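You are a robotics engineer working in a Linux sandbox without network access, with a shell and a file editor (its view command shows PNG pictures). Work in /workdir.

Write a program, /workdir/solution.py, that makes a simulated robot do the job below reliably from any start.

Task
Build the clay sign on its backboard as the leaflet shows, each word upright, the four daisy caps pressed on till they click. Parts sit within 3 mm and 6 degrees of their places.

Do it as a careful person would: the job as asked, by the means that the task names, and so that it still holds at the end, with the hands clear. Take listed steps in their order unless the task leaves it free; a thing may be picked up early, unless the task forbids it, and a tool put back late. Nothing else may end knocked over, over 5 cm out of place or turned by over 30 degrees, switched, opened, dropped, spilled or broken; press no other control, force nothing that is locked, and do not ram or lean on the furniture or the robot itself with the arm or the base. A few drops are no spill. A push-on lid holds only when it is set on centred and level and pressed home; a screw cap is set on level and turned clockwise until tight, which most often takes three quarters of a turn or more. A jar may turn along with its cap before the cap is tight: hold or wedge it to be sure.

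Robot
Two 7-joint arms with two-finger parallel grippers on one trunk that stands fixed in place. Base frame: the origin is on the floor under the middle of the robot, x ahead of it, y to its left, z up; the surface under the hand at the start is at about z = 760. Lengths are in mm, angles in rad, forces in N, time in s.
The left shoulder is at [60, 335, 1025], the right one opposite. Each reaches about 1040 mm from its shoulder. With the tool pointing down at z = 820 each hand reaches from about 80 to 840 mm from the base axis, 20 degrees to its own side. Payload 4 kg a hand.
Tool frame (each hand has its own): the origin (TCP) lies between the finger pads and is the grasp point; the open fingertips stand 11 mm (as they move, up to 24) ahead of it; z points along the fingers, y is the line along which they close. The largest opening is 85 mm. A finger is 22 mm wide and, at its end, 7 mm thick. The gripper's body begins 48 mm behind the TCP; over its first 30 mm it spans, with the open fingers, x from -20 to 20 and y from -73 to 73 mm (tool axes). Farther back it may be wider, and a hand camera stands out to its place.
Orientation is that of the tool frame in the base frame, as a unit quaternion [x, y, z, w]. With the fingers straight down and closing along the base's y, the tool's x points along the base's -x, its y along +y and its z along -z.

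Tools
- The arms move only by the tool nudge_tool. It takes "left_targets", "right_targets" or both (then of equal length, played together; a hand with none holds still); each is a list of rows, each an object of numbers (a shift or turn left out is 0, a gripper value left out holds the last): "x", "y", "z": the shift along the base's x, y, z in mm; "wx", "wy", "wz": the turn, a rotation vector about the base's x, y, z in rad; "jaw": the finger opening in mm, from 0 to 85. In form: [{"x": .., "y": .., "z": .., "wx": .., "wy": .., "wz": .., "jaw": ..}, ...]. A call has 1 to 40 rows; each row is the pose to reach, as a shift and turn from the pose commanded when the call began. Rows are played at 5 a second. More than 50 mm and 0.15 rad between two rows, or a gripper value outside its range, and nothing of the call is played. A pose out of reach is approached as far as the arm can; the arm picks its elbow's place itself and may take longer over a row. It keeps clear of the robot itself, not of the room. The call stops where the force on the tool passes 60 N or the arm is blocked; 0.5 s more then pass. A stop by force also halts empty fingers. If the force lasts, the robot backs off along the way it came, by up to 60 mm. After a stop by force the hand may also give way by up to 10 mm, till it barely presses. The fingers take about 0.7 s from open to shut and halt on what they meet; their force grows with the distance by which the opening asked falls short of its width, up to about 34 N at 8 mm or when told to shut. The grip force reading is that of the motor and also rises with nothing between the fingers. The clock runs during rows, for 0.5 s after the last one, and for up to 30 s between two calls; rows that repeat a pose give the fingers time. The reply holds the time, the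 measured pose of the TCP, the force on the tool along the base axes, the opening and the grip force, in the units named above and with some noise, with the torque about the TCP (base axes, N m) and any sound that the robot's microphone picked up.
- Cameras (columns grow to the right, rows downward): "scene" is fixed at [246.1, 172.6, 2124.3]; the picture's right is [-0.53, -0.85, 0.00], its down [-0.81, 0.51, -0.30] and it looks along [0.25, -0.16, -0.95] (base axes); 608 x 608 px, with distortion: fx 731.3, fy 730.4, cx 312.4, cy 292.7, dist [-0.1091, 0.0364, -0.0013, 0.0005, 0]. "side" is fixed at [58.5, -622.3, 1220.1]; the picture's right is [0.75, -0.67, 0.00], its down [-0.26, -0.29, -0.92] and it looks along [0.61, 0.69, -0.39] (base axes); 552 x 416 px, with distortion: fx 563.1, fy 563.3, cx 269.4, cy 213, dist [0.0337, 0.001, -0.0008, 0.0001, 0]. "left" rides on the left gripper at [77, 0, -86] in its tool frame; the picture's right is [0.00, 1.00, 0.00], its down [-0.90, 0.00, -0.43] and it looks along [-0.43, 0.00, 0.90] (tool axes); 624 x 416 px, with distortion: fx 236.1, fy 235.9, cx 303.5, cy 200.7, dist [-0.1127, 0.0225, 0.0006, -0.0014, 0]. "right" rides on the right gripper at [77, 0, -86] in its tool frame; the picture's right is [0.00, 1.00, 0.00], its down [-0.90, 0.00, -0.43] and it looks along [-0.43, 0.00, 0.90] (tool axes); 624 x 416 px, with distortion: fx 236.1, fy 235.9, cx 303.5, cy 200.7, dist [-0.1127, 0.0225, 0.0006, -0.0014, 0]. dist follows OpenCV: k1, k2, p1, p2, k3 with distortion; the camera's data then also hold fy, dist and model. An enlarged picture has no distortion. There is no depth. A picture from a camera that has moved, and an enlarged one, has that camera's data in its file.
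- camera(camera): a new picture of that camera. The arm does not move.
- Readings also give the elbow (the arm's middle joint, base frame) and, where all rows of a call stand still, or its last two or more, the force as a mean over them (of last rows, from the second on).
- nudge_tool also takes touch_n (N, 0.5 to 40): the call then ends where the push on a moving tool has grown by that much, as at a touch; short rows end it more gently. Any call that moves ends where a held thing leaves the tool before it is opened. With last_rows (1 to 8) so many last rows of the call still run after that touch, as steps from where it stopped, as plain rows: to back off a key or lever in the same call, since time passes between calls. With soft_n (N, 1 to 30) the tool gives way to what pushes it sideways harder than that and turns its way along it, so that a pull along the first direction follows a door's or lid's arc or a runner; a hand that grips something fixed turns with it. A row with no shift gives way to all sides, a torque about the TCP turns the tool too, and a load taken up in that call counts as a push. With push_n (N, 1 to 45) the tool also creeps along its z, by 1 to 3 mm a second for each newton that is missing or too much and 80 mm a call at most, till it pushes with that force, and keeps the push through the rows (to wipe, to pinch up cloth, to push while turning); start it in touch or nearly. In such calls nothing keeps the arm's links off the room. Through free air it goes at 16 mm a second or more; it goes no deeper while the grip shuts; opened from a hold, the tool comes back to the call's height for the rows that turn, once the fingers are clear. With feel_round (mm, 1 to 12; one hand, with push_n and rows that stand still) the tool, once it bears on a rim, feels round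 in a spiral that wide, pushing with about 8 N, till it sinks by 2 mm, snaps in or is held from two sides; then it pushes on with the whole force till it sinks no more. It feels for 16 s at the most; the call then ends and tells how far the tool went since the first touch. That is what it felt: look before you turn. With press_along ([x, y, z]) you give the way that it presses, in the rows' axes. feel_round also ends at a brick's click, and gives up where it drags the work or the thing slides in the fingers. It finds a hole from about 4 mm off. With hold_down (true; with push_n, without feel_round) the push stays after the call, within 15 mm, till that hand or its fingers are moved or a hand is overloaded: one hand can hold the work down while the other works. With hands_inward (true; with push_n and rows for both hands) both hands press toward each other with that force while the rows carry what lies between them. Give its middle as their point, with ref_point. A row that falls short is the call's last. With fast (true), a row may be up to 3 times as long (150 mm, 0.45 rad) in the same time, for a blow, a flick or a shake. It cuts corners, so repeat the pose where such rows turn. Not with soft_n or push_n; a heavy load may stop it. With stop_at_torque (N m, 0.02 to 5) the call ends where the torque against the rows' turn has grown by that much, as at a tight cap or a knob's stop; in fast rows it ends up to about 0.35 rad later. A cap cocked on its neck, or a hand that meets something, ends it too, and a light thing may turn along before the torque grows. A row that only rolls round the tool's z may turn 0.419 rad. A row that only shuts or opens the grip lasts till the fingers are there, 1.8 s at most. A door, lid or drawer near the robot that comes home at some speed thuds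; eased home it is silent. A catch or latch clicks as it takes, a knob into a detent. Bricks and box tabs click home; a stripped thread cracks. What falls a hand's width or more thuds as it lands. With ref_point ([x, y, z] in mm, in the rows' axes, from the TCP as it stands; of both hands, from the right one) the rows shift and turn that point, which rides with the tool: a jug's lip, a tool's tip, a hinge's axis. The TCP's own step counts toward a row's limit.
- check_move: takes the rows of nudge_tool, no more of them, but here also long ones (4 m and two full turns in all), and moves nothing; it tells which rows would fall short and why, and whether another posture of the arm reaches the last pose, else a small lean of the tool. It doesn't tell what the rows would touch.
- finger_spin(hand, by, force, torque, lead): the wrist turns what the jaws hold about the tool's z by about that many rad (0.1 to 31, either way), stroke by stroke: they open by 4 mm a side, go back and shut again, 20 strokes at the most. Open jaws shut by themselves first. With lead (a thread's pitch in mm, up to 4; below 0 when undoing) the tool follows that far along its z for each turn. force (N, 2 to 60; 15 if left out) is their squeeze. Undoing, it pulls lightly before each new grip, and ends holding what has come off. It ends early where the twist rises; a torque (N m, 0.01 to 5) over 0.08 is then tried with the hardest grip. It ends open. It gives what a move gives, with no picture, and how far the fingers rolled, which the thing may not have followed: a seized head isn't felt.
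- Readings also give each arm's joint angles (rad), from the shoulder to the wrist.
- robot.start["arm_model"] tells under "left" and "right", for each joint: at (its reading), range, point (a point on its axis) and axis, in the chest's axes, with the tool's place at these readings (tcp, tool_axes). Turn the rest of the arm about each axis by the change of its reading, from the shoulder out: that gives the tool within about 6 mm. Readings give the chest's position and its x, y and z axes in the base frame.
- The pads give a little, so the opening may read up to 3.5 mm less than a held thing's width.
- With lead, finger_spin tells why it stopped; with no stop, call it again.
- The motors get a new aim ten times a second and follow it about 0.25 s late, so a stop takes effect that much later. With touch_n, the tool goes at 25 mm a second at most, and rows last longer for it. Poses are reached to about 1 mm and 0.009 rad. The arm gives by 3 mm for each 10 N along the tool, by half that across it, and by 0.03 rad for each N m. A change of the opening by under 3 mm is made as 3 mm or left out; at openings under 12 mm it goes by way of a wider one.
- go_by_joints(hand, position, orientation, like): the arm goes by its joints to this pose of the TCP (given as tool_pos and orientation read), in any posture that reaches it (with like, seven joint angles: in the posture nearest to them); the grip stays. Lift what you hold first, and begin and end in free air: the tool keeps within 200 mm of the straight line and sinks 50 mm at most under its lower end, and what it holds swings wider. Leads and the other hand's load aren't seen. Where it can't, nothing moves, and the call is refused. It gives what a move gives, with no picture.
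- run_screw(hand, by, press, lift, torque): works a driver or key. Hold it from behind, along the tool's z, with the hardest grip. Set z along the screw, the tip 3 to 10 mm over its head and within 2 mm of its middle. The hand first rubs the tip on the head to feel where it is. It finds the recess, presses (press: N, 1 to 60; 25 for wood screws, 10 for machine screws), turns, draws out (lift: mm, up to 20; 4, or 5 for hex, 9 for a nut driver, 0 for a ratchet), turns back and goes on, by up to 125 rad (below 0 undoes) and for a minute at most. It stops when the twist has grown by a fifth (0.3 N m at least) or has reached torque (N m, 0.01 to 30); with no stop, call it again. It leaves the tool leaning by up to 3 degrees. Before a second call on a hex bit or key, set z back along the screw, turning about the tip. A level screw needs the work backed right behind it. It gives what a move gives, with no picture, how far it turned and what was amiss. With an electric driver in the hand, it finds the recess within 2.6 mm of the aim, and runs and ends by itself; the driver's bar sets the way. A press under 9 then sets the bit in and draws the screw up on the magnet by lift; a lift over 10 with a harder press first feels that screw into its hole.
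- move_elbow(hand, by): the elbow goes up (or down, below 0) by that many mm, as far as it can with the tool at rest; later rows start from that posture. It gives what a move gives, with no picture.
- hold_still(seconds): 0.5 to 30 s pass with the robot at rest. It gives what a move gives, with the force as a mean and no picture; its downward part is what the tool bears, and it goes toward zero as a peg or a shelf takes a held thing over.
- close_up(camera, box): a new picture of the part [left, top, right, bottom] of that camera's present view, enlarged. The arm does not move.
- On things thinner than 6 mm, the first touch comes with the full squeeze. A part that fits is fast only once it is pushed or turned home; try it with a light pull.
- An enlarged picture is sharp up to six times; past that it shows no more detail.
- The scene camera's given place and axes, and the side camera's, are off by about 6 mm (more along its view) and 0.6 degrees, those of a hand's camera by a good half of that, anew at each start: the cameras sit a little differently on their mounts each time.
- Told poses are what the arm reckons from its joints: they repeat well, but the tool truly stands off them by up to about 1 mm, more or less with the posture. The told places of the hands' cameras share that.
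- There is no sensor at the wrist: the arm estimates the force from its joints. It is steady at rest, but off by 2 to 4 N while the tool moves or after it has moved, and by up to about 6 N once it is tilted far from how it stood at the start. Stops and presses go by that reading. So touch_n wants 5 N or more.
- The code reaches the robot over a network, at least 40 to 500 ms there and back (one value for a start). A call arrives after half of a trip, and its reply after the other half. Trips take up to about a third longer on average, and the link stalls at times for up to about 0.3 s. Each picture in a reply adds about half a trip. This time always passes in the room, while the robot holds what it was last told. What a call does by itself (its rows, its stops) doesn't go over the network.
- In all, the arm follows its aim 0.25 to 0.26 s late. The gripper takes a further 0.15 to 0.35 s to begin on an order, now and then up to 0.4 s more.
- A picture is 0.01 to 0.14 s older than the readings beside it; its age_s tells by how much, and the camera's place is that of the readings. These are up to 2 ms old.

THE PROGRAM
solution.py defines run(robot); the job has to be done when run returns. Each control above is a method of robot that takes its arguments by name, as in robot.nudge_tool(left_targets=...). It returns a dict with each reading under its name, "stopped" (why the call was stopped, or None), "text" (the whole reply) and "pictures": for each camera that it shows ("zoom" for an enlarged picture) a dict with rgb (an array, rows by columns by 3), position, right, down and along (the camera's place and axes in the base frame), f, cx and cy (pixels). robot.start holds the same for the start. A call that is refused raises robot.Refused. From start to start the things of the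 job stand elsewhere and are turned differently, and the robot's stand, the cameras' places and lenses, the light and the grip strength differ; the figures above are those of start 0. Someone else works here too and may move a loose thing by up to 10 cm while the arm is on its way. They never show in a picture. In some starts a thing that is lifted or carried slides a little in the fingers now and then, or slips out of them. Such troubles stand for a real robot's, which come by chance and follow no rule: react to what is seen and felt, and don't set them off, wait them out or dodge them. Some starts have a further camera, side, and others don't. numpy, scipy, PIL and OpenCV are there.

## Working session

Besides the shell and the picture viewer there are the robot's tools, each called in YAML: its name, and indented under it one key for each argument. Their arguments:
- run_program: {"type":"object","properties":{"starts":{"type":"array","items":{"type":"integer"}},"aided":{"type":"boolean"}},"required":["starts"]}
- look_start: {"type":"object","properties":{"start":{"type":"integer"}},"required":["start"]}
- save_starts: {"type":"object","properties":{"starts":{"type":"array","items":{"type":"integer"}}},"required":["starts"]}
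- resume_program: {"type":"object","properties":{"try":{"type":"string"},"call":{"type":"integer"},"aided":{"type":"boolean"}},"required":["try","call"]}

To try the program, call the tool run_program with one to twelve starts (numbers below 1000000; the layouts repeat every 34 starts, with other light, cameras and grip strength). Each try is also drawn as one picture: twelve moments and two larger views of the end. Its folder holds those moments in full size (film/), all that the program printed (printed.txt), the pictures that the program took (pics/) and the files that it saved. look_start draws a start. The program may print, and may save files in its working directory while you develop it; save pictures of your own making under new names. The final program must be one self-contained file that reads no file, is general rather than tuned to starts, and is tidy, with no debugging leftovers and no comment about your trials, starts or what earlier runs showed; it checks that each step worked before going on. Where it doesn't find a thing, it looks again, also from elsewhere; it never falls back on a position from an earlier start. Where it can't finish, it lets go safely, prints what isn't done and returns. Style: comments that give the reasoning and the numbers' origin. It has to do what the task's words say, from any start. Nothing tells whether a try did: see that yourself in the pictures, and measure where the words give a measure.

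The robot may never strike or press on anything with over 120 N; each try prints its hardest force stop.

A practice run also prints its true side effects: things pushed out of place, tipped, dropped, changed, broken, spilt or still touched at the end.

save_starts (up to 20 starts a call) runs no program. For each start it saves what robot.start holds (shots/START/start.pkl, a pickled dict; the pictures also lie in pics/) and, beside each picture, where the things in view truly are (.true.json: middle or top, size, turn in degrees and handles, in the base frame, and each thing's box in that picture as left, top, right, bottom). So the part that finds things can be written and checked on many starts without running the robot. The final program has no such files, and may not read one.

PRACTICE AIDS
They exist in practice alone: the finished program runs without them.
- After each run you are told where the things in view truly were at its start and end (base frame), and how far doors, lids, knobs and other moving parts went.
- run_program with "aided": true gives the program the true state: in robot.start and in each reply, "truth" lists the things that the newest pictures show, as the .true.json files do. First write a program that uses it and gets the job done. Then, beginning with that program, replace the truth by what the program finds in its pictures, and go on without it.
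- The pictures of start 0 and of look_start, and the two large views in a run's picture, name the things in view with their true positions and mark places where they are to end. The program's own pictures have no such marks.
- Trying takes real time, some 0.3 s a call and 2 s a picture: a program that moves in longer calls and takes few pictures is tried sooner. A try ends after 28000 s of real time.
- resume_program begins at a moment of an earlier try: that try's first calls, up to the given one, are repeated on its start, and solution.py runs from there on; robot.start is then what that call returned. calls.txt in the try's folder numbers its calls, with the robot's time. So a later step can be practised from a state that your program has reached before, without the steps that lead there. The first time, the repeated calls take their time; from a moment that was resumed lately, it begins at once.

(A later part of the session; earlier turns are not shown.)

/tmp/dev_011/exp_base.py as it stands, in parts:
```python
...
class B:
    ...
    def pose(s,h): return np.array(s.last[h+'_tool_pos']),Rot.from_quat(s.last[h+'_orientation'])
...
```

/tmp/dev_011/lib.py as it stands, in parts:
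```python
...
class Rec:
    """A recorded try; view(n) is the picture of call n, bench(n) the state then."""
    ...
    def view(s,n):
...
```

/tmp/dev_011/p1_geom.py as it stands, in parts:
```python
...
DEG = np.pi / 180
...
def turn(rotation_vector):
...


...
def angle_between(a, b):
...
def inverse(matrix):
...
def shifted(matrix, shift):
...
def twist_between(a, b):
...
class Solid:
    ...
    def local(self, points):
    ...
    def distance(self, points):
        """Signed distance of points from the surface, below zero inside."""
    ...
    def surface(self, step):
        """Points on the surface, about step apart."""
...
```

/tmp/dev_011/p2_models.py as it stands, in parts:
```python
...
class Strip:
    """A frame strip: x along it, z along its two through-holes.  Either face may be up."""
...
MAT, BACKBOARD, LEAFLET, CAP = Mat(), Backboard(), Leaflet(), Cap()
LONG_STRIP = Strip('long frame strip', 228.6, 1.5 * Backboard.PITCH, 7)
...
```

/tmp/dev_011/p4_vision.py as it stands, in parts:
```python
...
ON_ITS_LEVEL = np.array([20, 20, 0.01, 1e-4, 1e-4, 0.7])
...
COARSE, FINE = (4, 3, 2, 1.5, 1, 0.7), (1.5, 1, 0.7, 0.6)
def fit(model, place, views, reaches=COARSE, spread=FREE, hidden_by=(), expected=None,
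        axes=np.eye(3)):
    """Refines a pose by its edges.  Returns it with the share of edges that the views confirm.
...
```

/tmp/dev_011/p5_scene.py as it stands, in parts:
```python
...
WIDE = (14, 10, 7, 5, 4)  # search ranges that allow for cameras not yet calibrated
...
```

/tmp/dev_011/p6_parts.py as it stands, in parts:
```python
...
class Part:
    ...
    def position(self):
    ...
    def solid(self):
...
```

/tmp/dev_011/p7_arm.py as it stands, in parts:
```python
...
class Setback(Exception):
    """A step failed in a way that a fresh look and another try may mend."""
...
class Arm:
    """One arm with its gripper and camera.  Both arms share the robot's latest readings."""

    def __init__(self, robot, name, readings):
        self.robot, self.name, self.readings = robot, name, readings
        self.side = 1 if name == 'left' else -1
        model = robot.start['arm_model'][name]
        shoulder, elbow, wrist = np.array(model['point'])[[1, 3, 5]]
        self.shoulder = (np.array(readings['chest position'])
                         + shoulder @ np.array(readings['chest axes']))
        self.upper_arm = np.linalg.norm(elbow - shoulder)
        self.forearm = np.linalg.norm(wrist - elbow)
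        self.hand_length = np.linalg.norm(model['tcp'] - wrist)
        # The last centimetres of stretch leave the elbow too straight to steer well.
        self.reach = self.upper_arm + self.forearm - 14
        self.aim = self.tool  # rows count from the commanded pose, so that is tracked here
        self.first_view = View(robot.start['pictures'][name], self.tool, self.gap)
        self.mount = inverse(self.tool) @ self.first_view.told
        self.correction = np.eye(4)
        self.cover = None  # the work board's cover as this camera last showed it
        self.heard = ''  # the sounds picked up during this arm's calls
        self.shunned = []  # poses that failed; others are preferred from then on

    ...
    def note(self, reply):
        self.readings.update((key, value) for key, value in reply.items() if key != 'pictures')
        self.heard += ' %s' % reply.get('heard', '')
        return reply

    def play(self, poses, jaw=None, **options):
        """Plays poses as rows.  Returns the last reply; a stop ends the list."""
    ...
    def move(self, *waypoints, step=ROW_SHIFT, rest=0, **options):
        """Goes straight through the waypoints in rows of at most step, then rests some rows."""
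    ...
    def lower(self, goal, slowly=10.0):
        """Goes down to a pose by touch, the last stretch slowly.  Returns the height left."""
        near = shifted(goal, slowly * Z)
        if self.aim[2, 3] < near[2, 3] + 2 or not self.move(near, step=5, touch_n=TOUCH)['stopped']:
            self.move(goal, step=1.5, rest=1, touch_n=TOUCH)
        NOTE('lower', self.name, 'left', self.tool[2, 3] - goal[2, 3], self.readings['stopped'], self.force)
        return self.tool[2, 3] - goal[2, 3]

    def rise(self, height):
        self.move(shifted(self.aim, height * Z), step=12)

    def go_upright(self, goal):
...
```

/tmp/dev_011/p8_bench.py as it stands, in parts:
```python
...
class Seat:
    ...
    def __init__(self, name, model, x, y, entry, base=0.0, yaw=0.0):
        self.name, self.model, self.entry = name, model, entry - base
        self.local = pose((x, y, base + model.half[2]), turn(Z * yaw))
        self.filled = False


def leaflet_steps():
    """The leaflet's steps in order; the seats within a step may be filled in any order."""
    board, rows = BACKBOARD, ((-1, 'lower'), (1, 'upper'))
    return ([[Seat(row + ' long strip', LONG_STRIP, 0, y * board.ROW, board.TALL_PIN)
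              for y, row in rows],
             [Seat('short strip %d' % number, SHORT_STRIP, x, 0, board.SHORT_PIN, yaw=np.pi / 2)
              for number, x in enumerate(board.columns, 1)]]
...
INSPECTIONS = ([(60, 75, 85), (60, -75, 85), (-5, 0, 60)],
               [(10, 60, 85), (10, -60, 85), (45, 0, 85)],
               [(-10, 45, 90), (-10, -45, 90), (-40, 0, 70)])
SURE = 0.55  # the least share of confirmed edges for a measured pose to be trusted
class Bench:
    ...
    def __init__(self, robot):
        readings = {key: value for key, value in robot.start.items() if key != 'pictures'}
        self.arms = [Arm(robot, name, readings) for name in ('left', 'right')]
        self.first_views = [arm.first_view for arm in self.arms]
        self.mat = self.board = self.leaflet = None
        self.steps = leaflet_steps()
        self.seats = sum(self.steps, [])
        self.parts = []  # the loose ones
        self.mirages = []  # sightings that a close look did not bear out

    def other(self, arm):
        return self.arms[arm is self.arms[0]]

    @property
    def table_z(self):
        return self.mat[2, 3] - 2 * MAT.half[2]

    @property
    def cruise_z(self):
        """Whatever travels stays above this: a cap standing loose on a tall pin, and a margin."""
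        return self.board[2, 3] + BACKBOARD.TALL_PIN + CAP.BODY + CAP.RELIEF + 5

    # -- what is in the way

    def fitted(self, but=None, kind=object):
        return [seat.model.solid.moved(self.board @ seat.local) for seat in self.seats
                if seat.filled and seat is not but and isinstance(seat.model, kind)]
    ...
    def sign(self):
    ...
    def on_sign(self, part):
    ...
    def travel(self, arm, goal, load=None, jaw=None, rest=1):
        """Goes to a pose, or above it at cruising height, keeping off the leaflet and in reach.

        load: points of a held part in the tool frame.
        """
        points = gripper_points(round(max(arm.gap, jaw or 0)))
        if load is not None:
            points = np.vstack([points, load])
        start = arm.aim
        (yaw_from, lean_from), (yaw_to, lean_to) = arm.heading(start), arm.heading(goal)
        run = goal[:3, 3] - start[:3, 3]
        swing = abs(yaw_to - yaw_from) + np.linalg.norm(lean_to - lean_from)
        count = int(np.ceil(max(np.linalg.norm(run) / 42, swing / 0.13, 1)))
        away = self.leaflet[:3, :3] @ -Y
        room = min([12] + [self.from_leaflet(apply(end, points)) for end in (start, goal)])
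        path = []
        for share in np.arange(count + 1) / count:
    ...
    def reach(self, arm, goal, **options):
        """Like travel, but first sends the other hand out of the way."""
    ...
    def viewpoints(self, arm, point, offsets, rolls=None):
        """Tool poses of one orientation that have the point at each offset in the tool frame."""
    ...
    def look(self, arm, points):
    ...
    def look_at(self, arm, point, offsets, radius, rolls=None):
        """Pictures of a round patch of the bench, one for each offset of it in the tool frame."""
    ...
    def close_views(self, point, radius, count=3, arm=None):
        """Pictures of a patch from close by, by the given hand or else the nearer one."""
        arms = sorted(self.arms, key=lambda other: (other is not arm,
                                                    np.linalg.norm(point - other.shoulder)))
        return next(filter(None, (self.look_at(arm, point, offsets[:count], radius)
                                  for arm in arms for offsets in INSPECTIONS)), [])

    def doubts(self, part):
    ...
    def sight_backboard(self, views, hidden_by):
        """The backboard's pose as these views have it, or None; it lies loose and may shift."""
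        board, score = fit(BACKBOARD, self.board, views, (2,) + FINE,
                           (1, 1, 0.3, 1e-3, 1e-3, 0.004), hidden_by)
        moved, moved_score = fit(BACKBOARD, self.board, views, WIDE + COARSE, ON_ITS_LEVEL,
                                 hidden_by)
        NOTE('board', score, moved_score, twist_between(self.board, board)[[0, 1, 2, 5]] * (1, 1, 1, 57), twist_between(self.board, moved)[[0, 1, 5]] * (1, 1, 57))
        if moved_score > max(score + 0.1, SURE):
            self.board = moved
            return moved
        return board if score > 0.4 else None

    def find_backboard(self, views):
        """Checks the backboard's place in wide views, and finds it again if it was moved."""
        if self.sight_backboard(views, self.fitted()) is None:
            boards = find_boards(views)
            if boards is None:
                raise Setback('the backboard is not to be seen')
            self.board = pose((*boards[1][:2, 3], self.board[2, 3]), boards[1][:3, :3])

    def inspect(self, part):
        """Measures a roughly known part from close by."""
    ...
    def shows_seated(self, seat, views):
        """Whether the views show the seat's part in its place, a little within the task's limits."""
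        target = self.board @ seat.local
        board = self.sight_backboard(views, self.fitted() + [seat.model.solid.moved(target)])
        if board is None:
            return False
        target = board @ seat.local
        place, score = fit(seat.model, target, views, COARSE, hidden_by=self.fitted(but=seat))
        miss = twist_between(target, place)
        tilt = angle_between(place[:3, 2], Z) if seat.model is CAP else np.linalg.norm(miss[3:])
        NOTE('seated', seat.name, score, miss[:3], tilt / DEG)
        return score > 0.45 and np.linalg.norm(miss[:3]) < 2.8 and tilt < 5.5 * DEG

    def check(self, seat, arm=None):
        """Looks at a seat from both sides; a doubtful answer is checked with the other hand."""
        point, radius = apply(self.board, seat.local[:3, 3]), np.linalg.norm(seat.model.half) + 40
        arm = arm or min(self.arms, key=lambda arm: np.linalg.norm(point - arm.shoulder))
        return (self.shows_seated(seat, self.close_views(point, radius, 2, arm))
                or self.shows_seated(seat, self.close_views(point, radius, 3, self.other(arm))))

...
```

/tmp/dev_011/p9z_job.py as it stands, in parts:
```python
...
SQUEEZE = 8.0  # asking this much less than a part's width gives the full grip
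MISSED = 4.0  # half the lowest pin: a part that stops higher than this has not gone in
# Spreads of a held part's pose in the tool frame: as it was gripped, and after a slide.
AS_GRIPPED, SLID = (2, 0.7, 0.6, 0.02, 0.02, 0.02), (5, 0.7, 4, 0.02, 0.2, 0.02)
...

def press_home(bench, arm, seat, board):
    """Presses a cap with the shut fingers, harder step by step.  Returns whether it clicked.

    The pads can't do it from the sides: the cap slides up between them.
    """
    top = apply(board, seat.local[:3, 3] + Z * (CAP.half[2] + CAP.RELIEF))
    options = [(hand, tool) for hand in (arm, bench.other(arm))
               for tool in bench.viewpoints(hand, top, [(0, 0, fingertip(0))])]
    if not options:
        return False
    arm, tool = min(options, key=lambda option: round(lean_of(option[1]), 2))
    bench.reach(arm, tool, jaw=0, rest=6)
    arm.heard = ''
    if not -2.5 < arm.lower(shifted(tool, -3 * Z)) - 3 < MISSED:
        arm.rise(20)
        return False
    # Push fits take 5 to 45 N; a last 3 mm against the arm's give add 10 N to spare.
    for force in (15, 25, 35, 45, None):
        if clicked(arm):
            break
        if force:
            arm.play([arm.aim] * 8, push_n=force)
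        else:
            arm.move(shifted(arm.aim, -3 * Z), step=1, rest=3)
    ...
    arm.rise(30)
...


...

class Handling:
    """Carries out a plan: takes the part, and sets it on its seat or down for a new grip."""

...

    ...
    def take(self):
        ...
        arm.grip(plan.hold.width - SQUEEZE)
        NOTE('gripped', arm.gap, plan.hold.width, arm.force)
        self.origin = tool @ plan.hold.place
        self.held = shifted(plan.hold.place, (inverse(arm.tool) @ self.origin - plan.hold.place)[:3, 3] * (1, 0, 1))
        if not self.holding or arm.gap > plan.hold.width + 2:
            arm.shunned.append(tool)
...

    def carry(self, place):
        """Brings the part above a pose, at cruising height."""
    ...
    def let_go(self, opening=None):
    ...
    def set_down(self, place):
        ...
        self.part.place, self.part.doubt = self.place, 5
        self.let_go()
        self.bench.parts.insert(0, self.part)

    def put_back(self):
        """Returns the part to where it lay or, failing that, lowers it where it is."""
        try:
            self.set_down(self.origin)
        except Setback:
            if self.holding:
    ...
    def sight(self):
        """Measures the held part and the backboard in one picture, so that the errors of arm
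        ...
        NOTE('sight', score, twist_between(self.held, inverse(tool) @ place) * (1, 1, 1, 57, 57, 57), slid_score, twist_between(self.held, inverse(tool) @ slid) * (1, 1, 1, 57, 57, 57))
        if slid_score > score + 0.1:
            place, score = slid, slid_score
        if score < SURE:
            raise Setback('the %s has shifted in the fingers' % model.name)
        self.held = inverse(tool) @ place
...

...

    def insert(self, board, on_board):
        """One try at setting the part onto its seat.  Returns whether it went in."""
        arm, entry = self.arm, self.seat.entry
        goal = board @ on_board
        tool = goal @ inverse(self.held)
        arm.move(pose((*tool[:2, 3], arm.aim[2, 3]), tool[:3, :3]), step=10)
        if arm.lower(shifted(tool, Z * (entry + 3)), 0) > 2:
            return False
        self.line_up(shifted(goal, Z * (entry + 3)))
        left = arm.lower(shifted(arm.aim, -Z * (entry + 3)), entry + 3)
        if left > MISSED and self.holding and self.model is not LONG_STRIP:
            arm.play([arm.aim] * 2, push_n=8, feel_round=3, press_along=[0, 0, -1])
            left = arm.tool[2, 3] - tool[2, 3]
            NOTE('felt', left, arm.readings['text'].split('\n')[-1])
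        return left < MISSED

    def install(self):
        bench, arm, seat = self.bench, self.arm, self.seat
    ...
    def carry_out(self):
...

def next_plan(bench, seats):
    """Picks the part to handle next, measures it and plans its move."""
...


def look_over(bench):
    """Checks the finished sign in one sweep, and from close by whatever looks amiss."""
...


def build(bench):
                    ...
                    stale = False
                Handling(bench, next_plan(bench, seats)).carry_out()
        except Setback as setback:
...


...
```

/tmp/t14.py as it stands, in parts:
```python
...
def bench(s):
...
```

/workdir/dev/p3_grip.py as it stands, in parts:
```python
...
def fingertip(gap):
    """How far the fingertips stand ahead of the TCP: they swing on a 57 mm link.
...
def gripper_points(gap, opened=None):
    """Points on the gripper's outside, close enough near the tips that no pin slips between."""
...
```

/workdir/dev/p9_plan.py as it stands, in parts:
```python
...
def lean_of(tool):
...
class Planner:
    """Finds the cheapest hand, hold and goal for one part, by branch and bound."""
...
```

View /tmp/a.png

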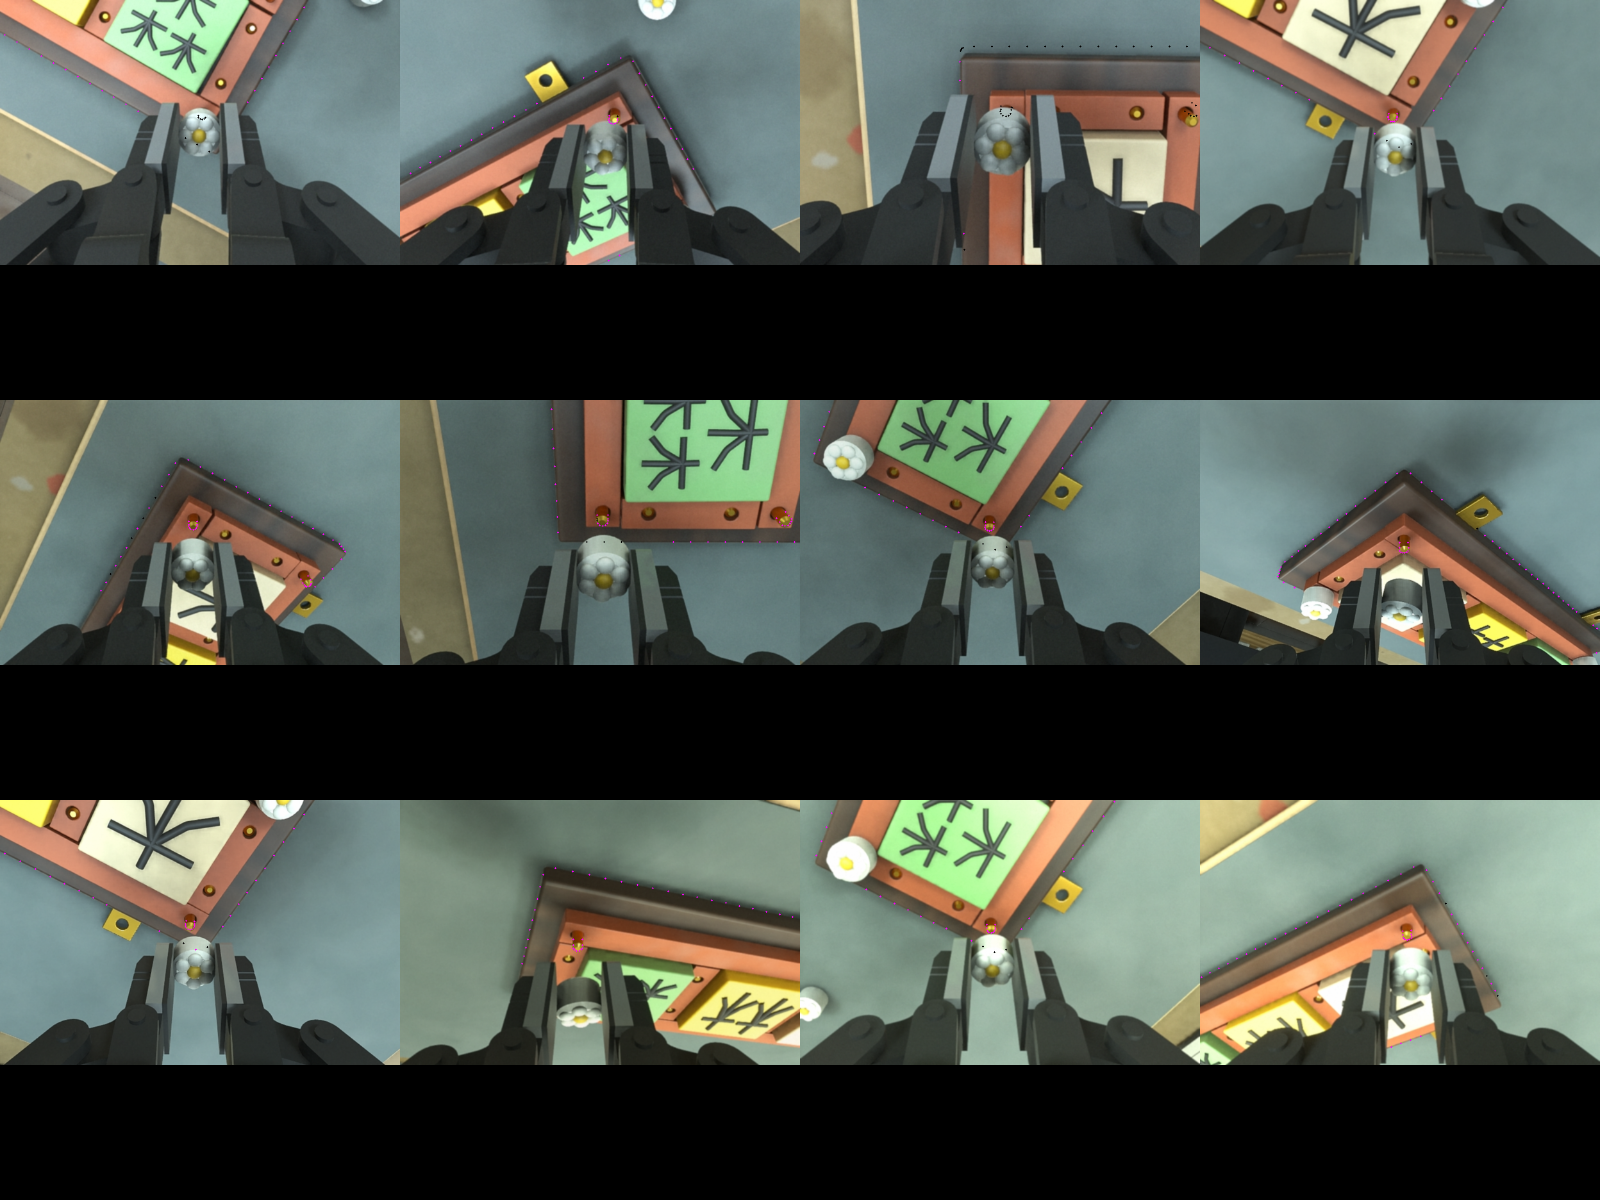

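```bash
cd /workdir; python3 - <<'E'
def sub(p,*pairs):
    s=open(p).read()
    for a,b in pairs:
        assert s.count(a)==1,(p,a,s.count(a))
        s=s.replace(a,b)
    open(p,'w').write(s)
sub('dev/p7_arm.py',
('''    """One arm with its gripper and camera.  Both arms share the robot's latest readings."""

    def __init__(self, robot, name, readings):
        self.robot, self.name, self.readings = robot, name, readings
''','''    """One arm with its gripper and camera.  Both share the latest readings and sounds heard."""

    def __init__(self, robot, name, readings, sounds):
        self.robot, self.name, self.readings, self.sounds = robot, name, readings, sounds
'''),
("""        self.heard = ''  # the sounds picked up during this arm's calls
""",""),
("""        self.heard += ' %s' % reply.get('heard', '')
""","""        self.sounds.append(str(reply.get('heard')))
"""),
('''        self.move(shifted(self.aim, height * Z), step=12)
''','''        goal = shifted(self.aim, height * Z)
        self.move(goal, step=12)
        if self.tool[2, 3] < goal[2, 3] - 3:  # after a push the arm has first had to unbend
            self.move(goal, step=12)
'''),
('''    @property
    def force(self):
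        return np.array(self.readings[self.name + '_contact_force'])

''',''),
("self.readings['stopped'], self.force)","self.readings['stopped'], self.readings[self.name + '_contact_force'], (self.tool - goal)[:2, 3])"),
)
sub('dev/p8_bench.py',
('''        self.filled = False

''','''        self.filled = False

    def is_met(self, local):
        """Whether a pose on the backboard is this seat's, a little within the task's limits."""
        return any(np.linalg.norm(miss[:3]) < 2.8 and np.linalg.norm(miss[3:]) < 5.5 * DEG
                   for miss in (twist_between(self.local, local @ symmetry)
                                for symmetry in self.model.symmetries))

'''),
("""        self.arms = [Arm(robot, name, readings) for name in ('left', 'right')]
""","""        self.sounds = []
        self.arms = [Arm(robot, name, readings, self.sounds) for name in ('left', 'right')]
"""),
('''    @property
    def table_z(self):''','''    @property
    def clicked(self):
        return any('snap' in sound or 'click' in sound for sound in self.sounds)

    @property
    def table_z(self):'''),
("""        points = gripper_points(round(max(arm.gap, jaw or 0)))
        if load is not None:
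            points = np.vstack([points, load])
""","""        # Open fingers are the wider, shut ones the longer.
        points = np.vstack([gripper_points(round(gap)) for gap in (arm.gap, jaw) if gap is not None]
                           + ([] if load is None else [load]))
"""),
('''        board, score = fit(BACKBOARD, self.board, views, (2,) + FINE,
                           (1, 1, 0.3, 1e-3, 1e-3, 0.004), hidden_by)
        moved, moved_score = fit(BACKBOARD, self.board, views, WIDE + COARSE, ON_ITS_LEVEL,
                                 hidden_by)
''','''        def refined(guess):
            return fit(BACKBOARD, guess, views, (2,) + FINE, (1, 1, 0.3, 1e-3, 1e-3, 0.004),
                       hidden_by)

        board, score = refined(self.board)
        moved, moved_score = max(
            (refined(fit(BACKBOARD, self.board, views, reaches, ON_ITS_LEVEL, hidden_by)[0])
             for reaches in (COARSE, WIDE)), key=lambda pair: pair[1])
'''),
('''        if moved_score > max(score + 0.1, SURE):
            self.board = moved
            return moved
        return board if score > 0.4 else None
''','''        if moved_score > max(score + 0.1, SURE):
            board, score = moved, moved_score
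        # Up to a millimetre is how much the two hands' cameras disagree.
        if score > SURE and np.linalg.norm((board - self.board)[:2, 3]) > 1:
            self.board = self.levelled(board)
        return board if score > 0.4 else None

    def levelled(self, board):
        """A new pose of the backboard, at the height that is known by touch."""
        return pose((*board[:2, 3], self.board[2, 3]),
                    turn(Z * np.arctan2(board[1, 0], board[0, 0])))
'''),
("self.board = pose((*boards[1][:2, 3], self.board[2, 3]), boards[1][:3, :3])","self.board = self.levelled(boards[1])"),
('''        """Whether the views show the seat's part in its place, a little within the task's limits."""
''','''        """Whether the views show the seat's part in its place."""
'''),
('''        target = board @ seat.local
        place, score = fit(seat.model, target, views, COARSE, hidden_by=self.fitted(but=seat))
        miss = twist_between(target, place)
        tilt = angle_between(place[:3, 2], Z) if seat.model is CAP else np.linalg.norm(miss[3:])
        NOTE('seated', seat.name, score, miss[:3], tilt / DEG)
        return score > 0.45 and np.linalg.norm(miss[:3]) < 2.8 and tilt < 5.5 * DEG
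''','''        # Between its neighbours a part shows only its face, which says little about its tilt.
        spread = (5, 5, 5, 0.015, 0.015, 1e-3 if seat.model is CAP else 0.1)
        place, score = fit(seat.model, board @ seat.local, views, COARSE, spread,
                           self.fitted(but=seat))
        NOTE('seated', seat.name, score, twist_between(board @ seat.local, place) * (1, 1, 1, 57, 57, 57))
        return score > 0.45 and seat.is_met(inverse(board) @ place)
'''),
)
s=open('dev/p9z_job.py').read()
a=s.index('def press_home'); b=s.index('class Handling')
s=s[:a]+'''def press_home(bench, arm, cap):
    """Presses a cap with the shut fingers, harder step by step, until it clicks.

    The pads can't do it from the sides: the cap slides up between them.  Returns False if no
    cap was met at the height where one should stand.
    """
    top = np.r_[cap[:2, 3], bench.board[2, 3] + Strip.THICKNESS + CAP.BODY + CAP.RELIEF]
    options = [(hand, tool) for hand in (arm, bench.other(arm))
               for tool in bench.viewpoints(hand, top, [(0, 0, fingertip(0))])]
    if not options:
        return False
    arm, tool = min(options, key=lambda option: round(lean_of(option[1]), 2))
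    bench.reach(arm, tool, jaw=0, rest=6)
    # Until it clicks, a cap stands about 1.5 mm proud; on the pin's tip it would be 8.
    is_there = -2.5 < arm.lower(shifted(tool, -3 * Z)) - 3 < 4.5
    # Push fits take 5 to 45 N; a last 5 mm against the arm's give add 9 N to spare.
    for force in (15, 25, 35, 45, None):
        if bench.clicked or not is_there:
            break
        if force:
            arm.play([arm.aim] * 8, push_n=force)
        else:
            arm.move(shifted(arm.aim, -5 * Z), step=1, rest=3)
        NOTE('press', force, arm.tool[2, 3] - tool[2, 3], arm.readings[arm.name + '_contact_force'], bench.clicked)
    arm.rise(25)
    return is_there


def make_sure(bench, arm, seat, place):
    """Presses home the part that has come to a seat, if it is a cap, and looks how it sits."""
    if seat.model is not CAP or bench.clicked or press_home(bench, arm, place):
        seat.filled = seat.model is CAP and bench.clicked
        # The look also tells whether the backboard has been pushed along.
        seat.filled |= bench.check(seat, arm)
    if not seat.filled:
        raise Setback('the %s is not home' % seat.name)


'''+s[b:]
open('dev/p9z_job.py','w').write(s)
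sub('dev/p9z_job.py',
("""MISSED = 4.0  # half the lowest pin: a part that stops higher than this has not gone in
""",""),
("arm.gap, plan.hold.width, arm.force)","arm.gap, plan.hold.width)"),
("""        self.held = shifted(plan.hold.place, (inverse(arm.tool) @ self.origin - plan.hold.place)[:3, 3] * (1, 0, 1))
""","""        # The pads centre the part between them; along them it stays where it was.
        offset = (inverse(arm.tool) @ self.origin - plan.hold.place)[:3, 3]
        self.held = shifted(plan.hold.place, offset * (1, 0, 1))
"""),
("""        if slid_score > score + 0.1:
            place, score = slid, slid_score
        if score < SURE:
""","""        # One picture says little about depth, but a part doesn't slide upward.
        if slid_score > score + 0.1 and slid[2, 3] < self.place[2, 3] + 2.5:
            place, score = slid, slid_score
        if score < 0.45:
"""),
("""        if arm.lower(shifted(tool, Z * (entry + 3)), 0) > 2:
            return False
""","""        if arm.lower(shifted(tool, Z * (entry + 3)), 0) > 2 or not self.holding:
            return False
"""),
("""        if left > MISSED and self.holding and self.model is not LONG_STRIP:
""","""        # Halfway down a part has gone in at both ends, even if it hangs askew in the pads.
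        if left > entry / 2 and self.holding and (may_feel or self.model is not LONG_STRIP):
"""),
("""    def insert(self, board, on_board):
        \"\"\"One try at setting the part onto its seat.  Returns whether it went in.\"\"\"
        arm, entry = self.arm, self.seat.entry
        goal = board @ on_board
""","""    def insert(self, goal, may_feel):
        \"\"\"One try at setting the part onto its seat.  Returns whether it went in.\"\"\"
        arm, entry = self.arm, self.seat.entry
"""),
("""arm.readings['text'].split('\\n')[-1])
        return left < MISSED
""","""arm.readings['stopped'])
        return left < entry / 2 and self.holding
"""),
("""        arm.heard = ''
        for _ in range(3):
            self.carry(shifted(bench.board @ on_board, Z * 10))
            board = self.sight()
            if self.insert(board, on_board):
                break
""","""        bench.sounds.clear()
        for attempt in range(3):
            self.carry(shifted(bench.board @ on_board, Z * 10))
            # Feeling round is for one pin; a long strip is first given a second look.
            if self.insert(self.sight() @ on_board, attempt > 0 or self.model is not LONG_STRIP):
                break
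"""),
("""        self.let_go()
        if self.model is CAP:
            seat.filled = clicked(arm) or press_home(bench, arm, seat, board)
        else:
            seat.filled = bench.check(seat, arm)
        if not seat.filled:
            raise Setback('the %s is not home' % seat.name)
""","""        place = self.place
        self.let_go()
        make_sure(bench, arm, seat, place)
"""),
("(may_feel or self.model is not LONG_STRIP):","may_feel:"),
)
s=open('dev/p9z_job.py').read()
a=s.index('def next_plan'); b=s.index('def look_over')
s=s[:a]+'''def next_part(bench, model):
    """The part to handle next, measured from close by."""
    if not any(part.model is model for part in bench.parts):
        raise Setback('no %s is in sight' % model.name)
    # What lies on the sign is in the way.  A near long strip is in the way of a far one.
    part = min((part for part in bench.parts if part.model is model or bench.on_sign(part)),
               key=lambda part: (bench.doubts(part), not bench.on_sign(part),
                                 part.position[0] if model is LONG_STRIP else 0))
    bench.inspect(part)
    return part


def plan_for(bench, part, seats):
    """A plan that brings the part to one of the seats, or nearer to that."""
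    plan = Planner(bench, part, seats).plan()
    outline = part.solid.surface(5)
    gaps = {other: other.solid.distance(outline).min() for other in bench.parts if other is not part}
    if plan is None and gaps and min(gaps.values()) < 40:
        # Its nearest neighbour may only seem too near; if it truly is, it has to make way.
        neighbour = min(gaps, key=gaps.get)
        bench.inspect(neighbour)
        plan = Planner(bench, part, seats).plan() or Planner(bench, neighbour, []).plan()
    if plan is None:
        bench.mirages.append(part)
        raise Setback('no hand can take the %s' % part.model.name)
    NOTE('PLAN', plan.part.model.name, plan.arm.name, 'pitch', plan.hold.pitch / DEG, 'lean', lean_of(plan.tool) / DEG, plan.hold.place[:3, 3], 'depth', plan.hold.depth, plan.seat.name if plan.seat else plan.goal[:3, 3], 'cost', plan.cost)
    return plan


def advance(bench, seats):
    """Handles one part toward filling the seats, which are all for one kind of part."""
    part = next_part(bench, seats[0].model)
    seats = [seat for seat in seats if seat.model is part.model]
    for seat in seats:
        # A part may have fallen into its seat, and a cap lifted off its pin may lift the sign.
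        if seat.is_met(inverse(bench.board) @ part.place, slack=2 if part.model is CAP else 1):
            bench.parts.remove(part)
            bench.sounds.clear()
            return make_sure(bench, bench.nearer_arm(part.position), seat, part.place)
    Handling(bench, plan_for(bench, part, seats)).carry_out()


'''+s[b:]
s=s.replace("Handling(bench, next_plan(bench, seats)).carry_out()","advance(bench, seats)")
open('dev/p9z_job.py','w').write(s)
sub('dev/p8_bench.py',
('''    def is_met(self, local):
        """Whether a pose on the backboard is this seat's, a little within the task's limits."""
        return any(np.linalg.norm(miss[:3]) < 2.8 and np.linalg.norm(miss[3:]) < 5.5 * DEG
                   for miss in (twist_between(self.local, local @ symmetry)
                                for symmetry in self.model.symmetries))
''','''    def is_met(self, local, slack=1):
        """Whether a pose on the backboard is this seat's, a little within the task's limits."""
        if self.model is CAP:
            angle = angle_between(local[:3, 2], Z)
        else:
            angle = min(np.linalg.norm(twist_between(self.local, local @ symmetry)[3:])
                        for symmetry in self.model.symmetries)
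        return max(np.linalg.norm((local - self.local)[:3, 3]) / 2.8, angle / (5.5 * DEG)) < slack
'''),
('''    @property
    def clicked(self):''','''    def nearer_arm(self, point):
        return min(self.arms, key=lambda arm: np.linalg.norm(point - arm.shoulder))

    @property
    def clicked(self):'''),
("""        arm = arm or min(self.arms, key=lambda arm: np.linalg.norm(point - arm.shoulder))
""","""        arm = arm or self.nearer_arm(point)
"""),
("""        arms = sorted(self.arms, key=lambda other: (other is not arm,
                                                    np.linalg.norm(point - other.shoulder)))
        return next(filter(None, (self.look_at(arm, point, offsets[:count], radius)
                                  for arm in arms for offsets in INSPECTIONS)), [])
""","""        arm = arm or self.nearer_arm(point)
        return next(filter(None, (self.look_at(hand, point, offsets[:count], radius)
                                  for hand in (arm, self.other(arm))
                                  for offsets in INSPECTIONS)), [])
"""),
("""        spread = (5, 5, 5, 0.015, 0.015, 1e-3 if seat.model is CAP else 0.1)
        place, score = fit(seat.model, board @ seat.local, views, COARSE, spread,
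                           self.fitted(but=seat))
""","""        place, score = fit(seat.model, board @ seat.local, views, COARSE,
                           (5, 5, 5, 0.015, 0.015, 0.1), self.fitted(but=seat))
"""),
)
E
sed -n '/^def look_over/,/^def build/p' dev/p9z_job.py; ./build.sh; cat > /tmp/t23.py <<'E'
exec(open('/tmp/t22.py').read().split("if __name__")[0])
builtins.NOTE=print
R=Rec('011_start3')
ns=[i for i,(n,k,r) in enumerate(R.R) if n=='close_up'][-14:]
print(ns)
import itertools
for grp in ([ns[i],ns[i+1]] for i in range(0,13)):
    if grp[1]-grp[0]!=2: continue
    b=R.bench(grp[0]); vs=[R.view(n) for n in grp]; print(grp)
    for s in b.seats[1:6]: b.shows_seated(s,vs)
    break
E
python3 /tmp/t23.py
```

```text
def look_over(bench):
    """Checks the finished sign in one sweep, and from close by whatever looks amiss."""
    for arm in sorted(bench.arms, key=lambda arm: arm.aim[2, 3]):
        views = bench.close_views(apply(bench.board, -X * arm.side * 60), 100, 2, arm)
        for seat in bench.seats:
            if seat.local[0, 3] * arm.side < (1 if arm.side > 0 else -1):
                seat.filled = bench.shows_seated(seat, views) or bench.check(seat)


def build(bench):
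[449, 452, 457, 471, 473, 475, 477, 480, 482, 484, 486, 488, 491, 493]
[471, 473]
board 0.8300516391083534 0.8299236419108744 [-0.08 -0.7  -0.33 -0.2 ] [-0.3  -0.73 -0.41]
seated upper long strip 0.9105521861846796 [ 0.29 -0.01  0.16 -0.05  0.38 -0.12]
board 0.8300516391083534 0.8299236419108744 [-0.08 -0.7  -0.33 -0.2 ] [-0.3  -0.73 -0.41]
seated short strip 1 0.9845406547552921 [-0.18  0.38 -0.14  0.25  0.03  0.22]
board 0.8300516391083534 0.8299236419108744 [-0.08 -0.7  -0.33 -0.2 ] [-0.3  -0.73 -0.41]
seated short strip 2 0.7266549135029456 [-0.35  0.76  0.13  1.98  0.24 -0.18]
board 0.8300516391083534 0.8299236419108744 [-0.08 -0.7  -0.33 -0.2 ] [-0.3  -0.73 -0.41]
seated short strip 3 0.0 [0. 0. 0. 0. 0. 0.]
board 0.8300516391083534 0.8299236419108744 [-0.08 -0.7  -0.33 -0.2 ] [-0.3  -0.73 -0.41]
seated short strip 4 0.0 [0. 0. 0. 0. 0. 0.]
```

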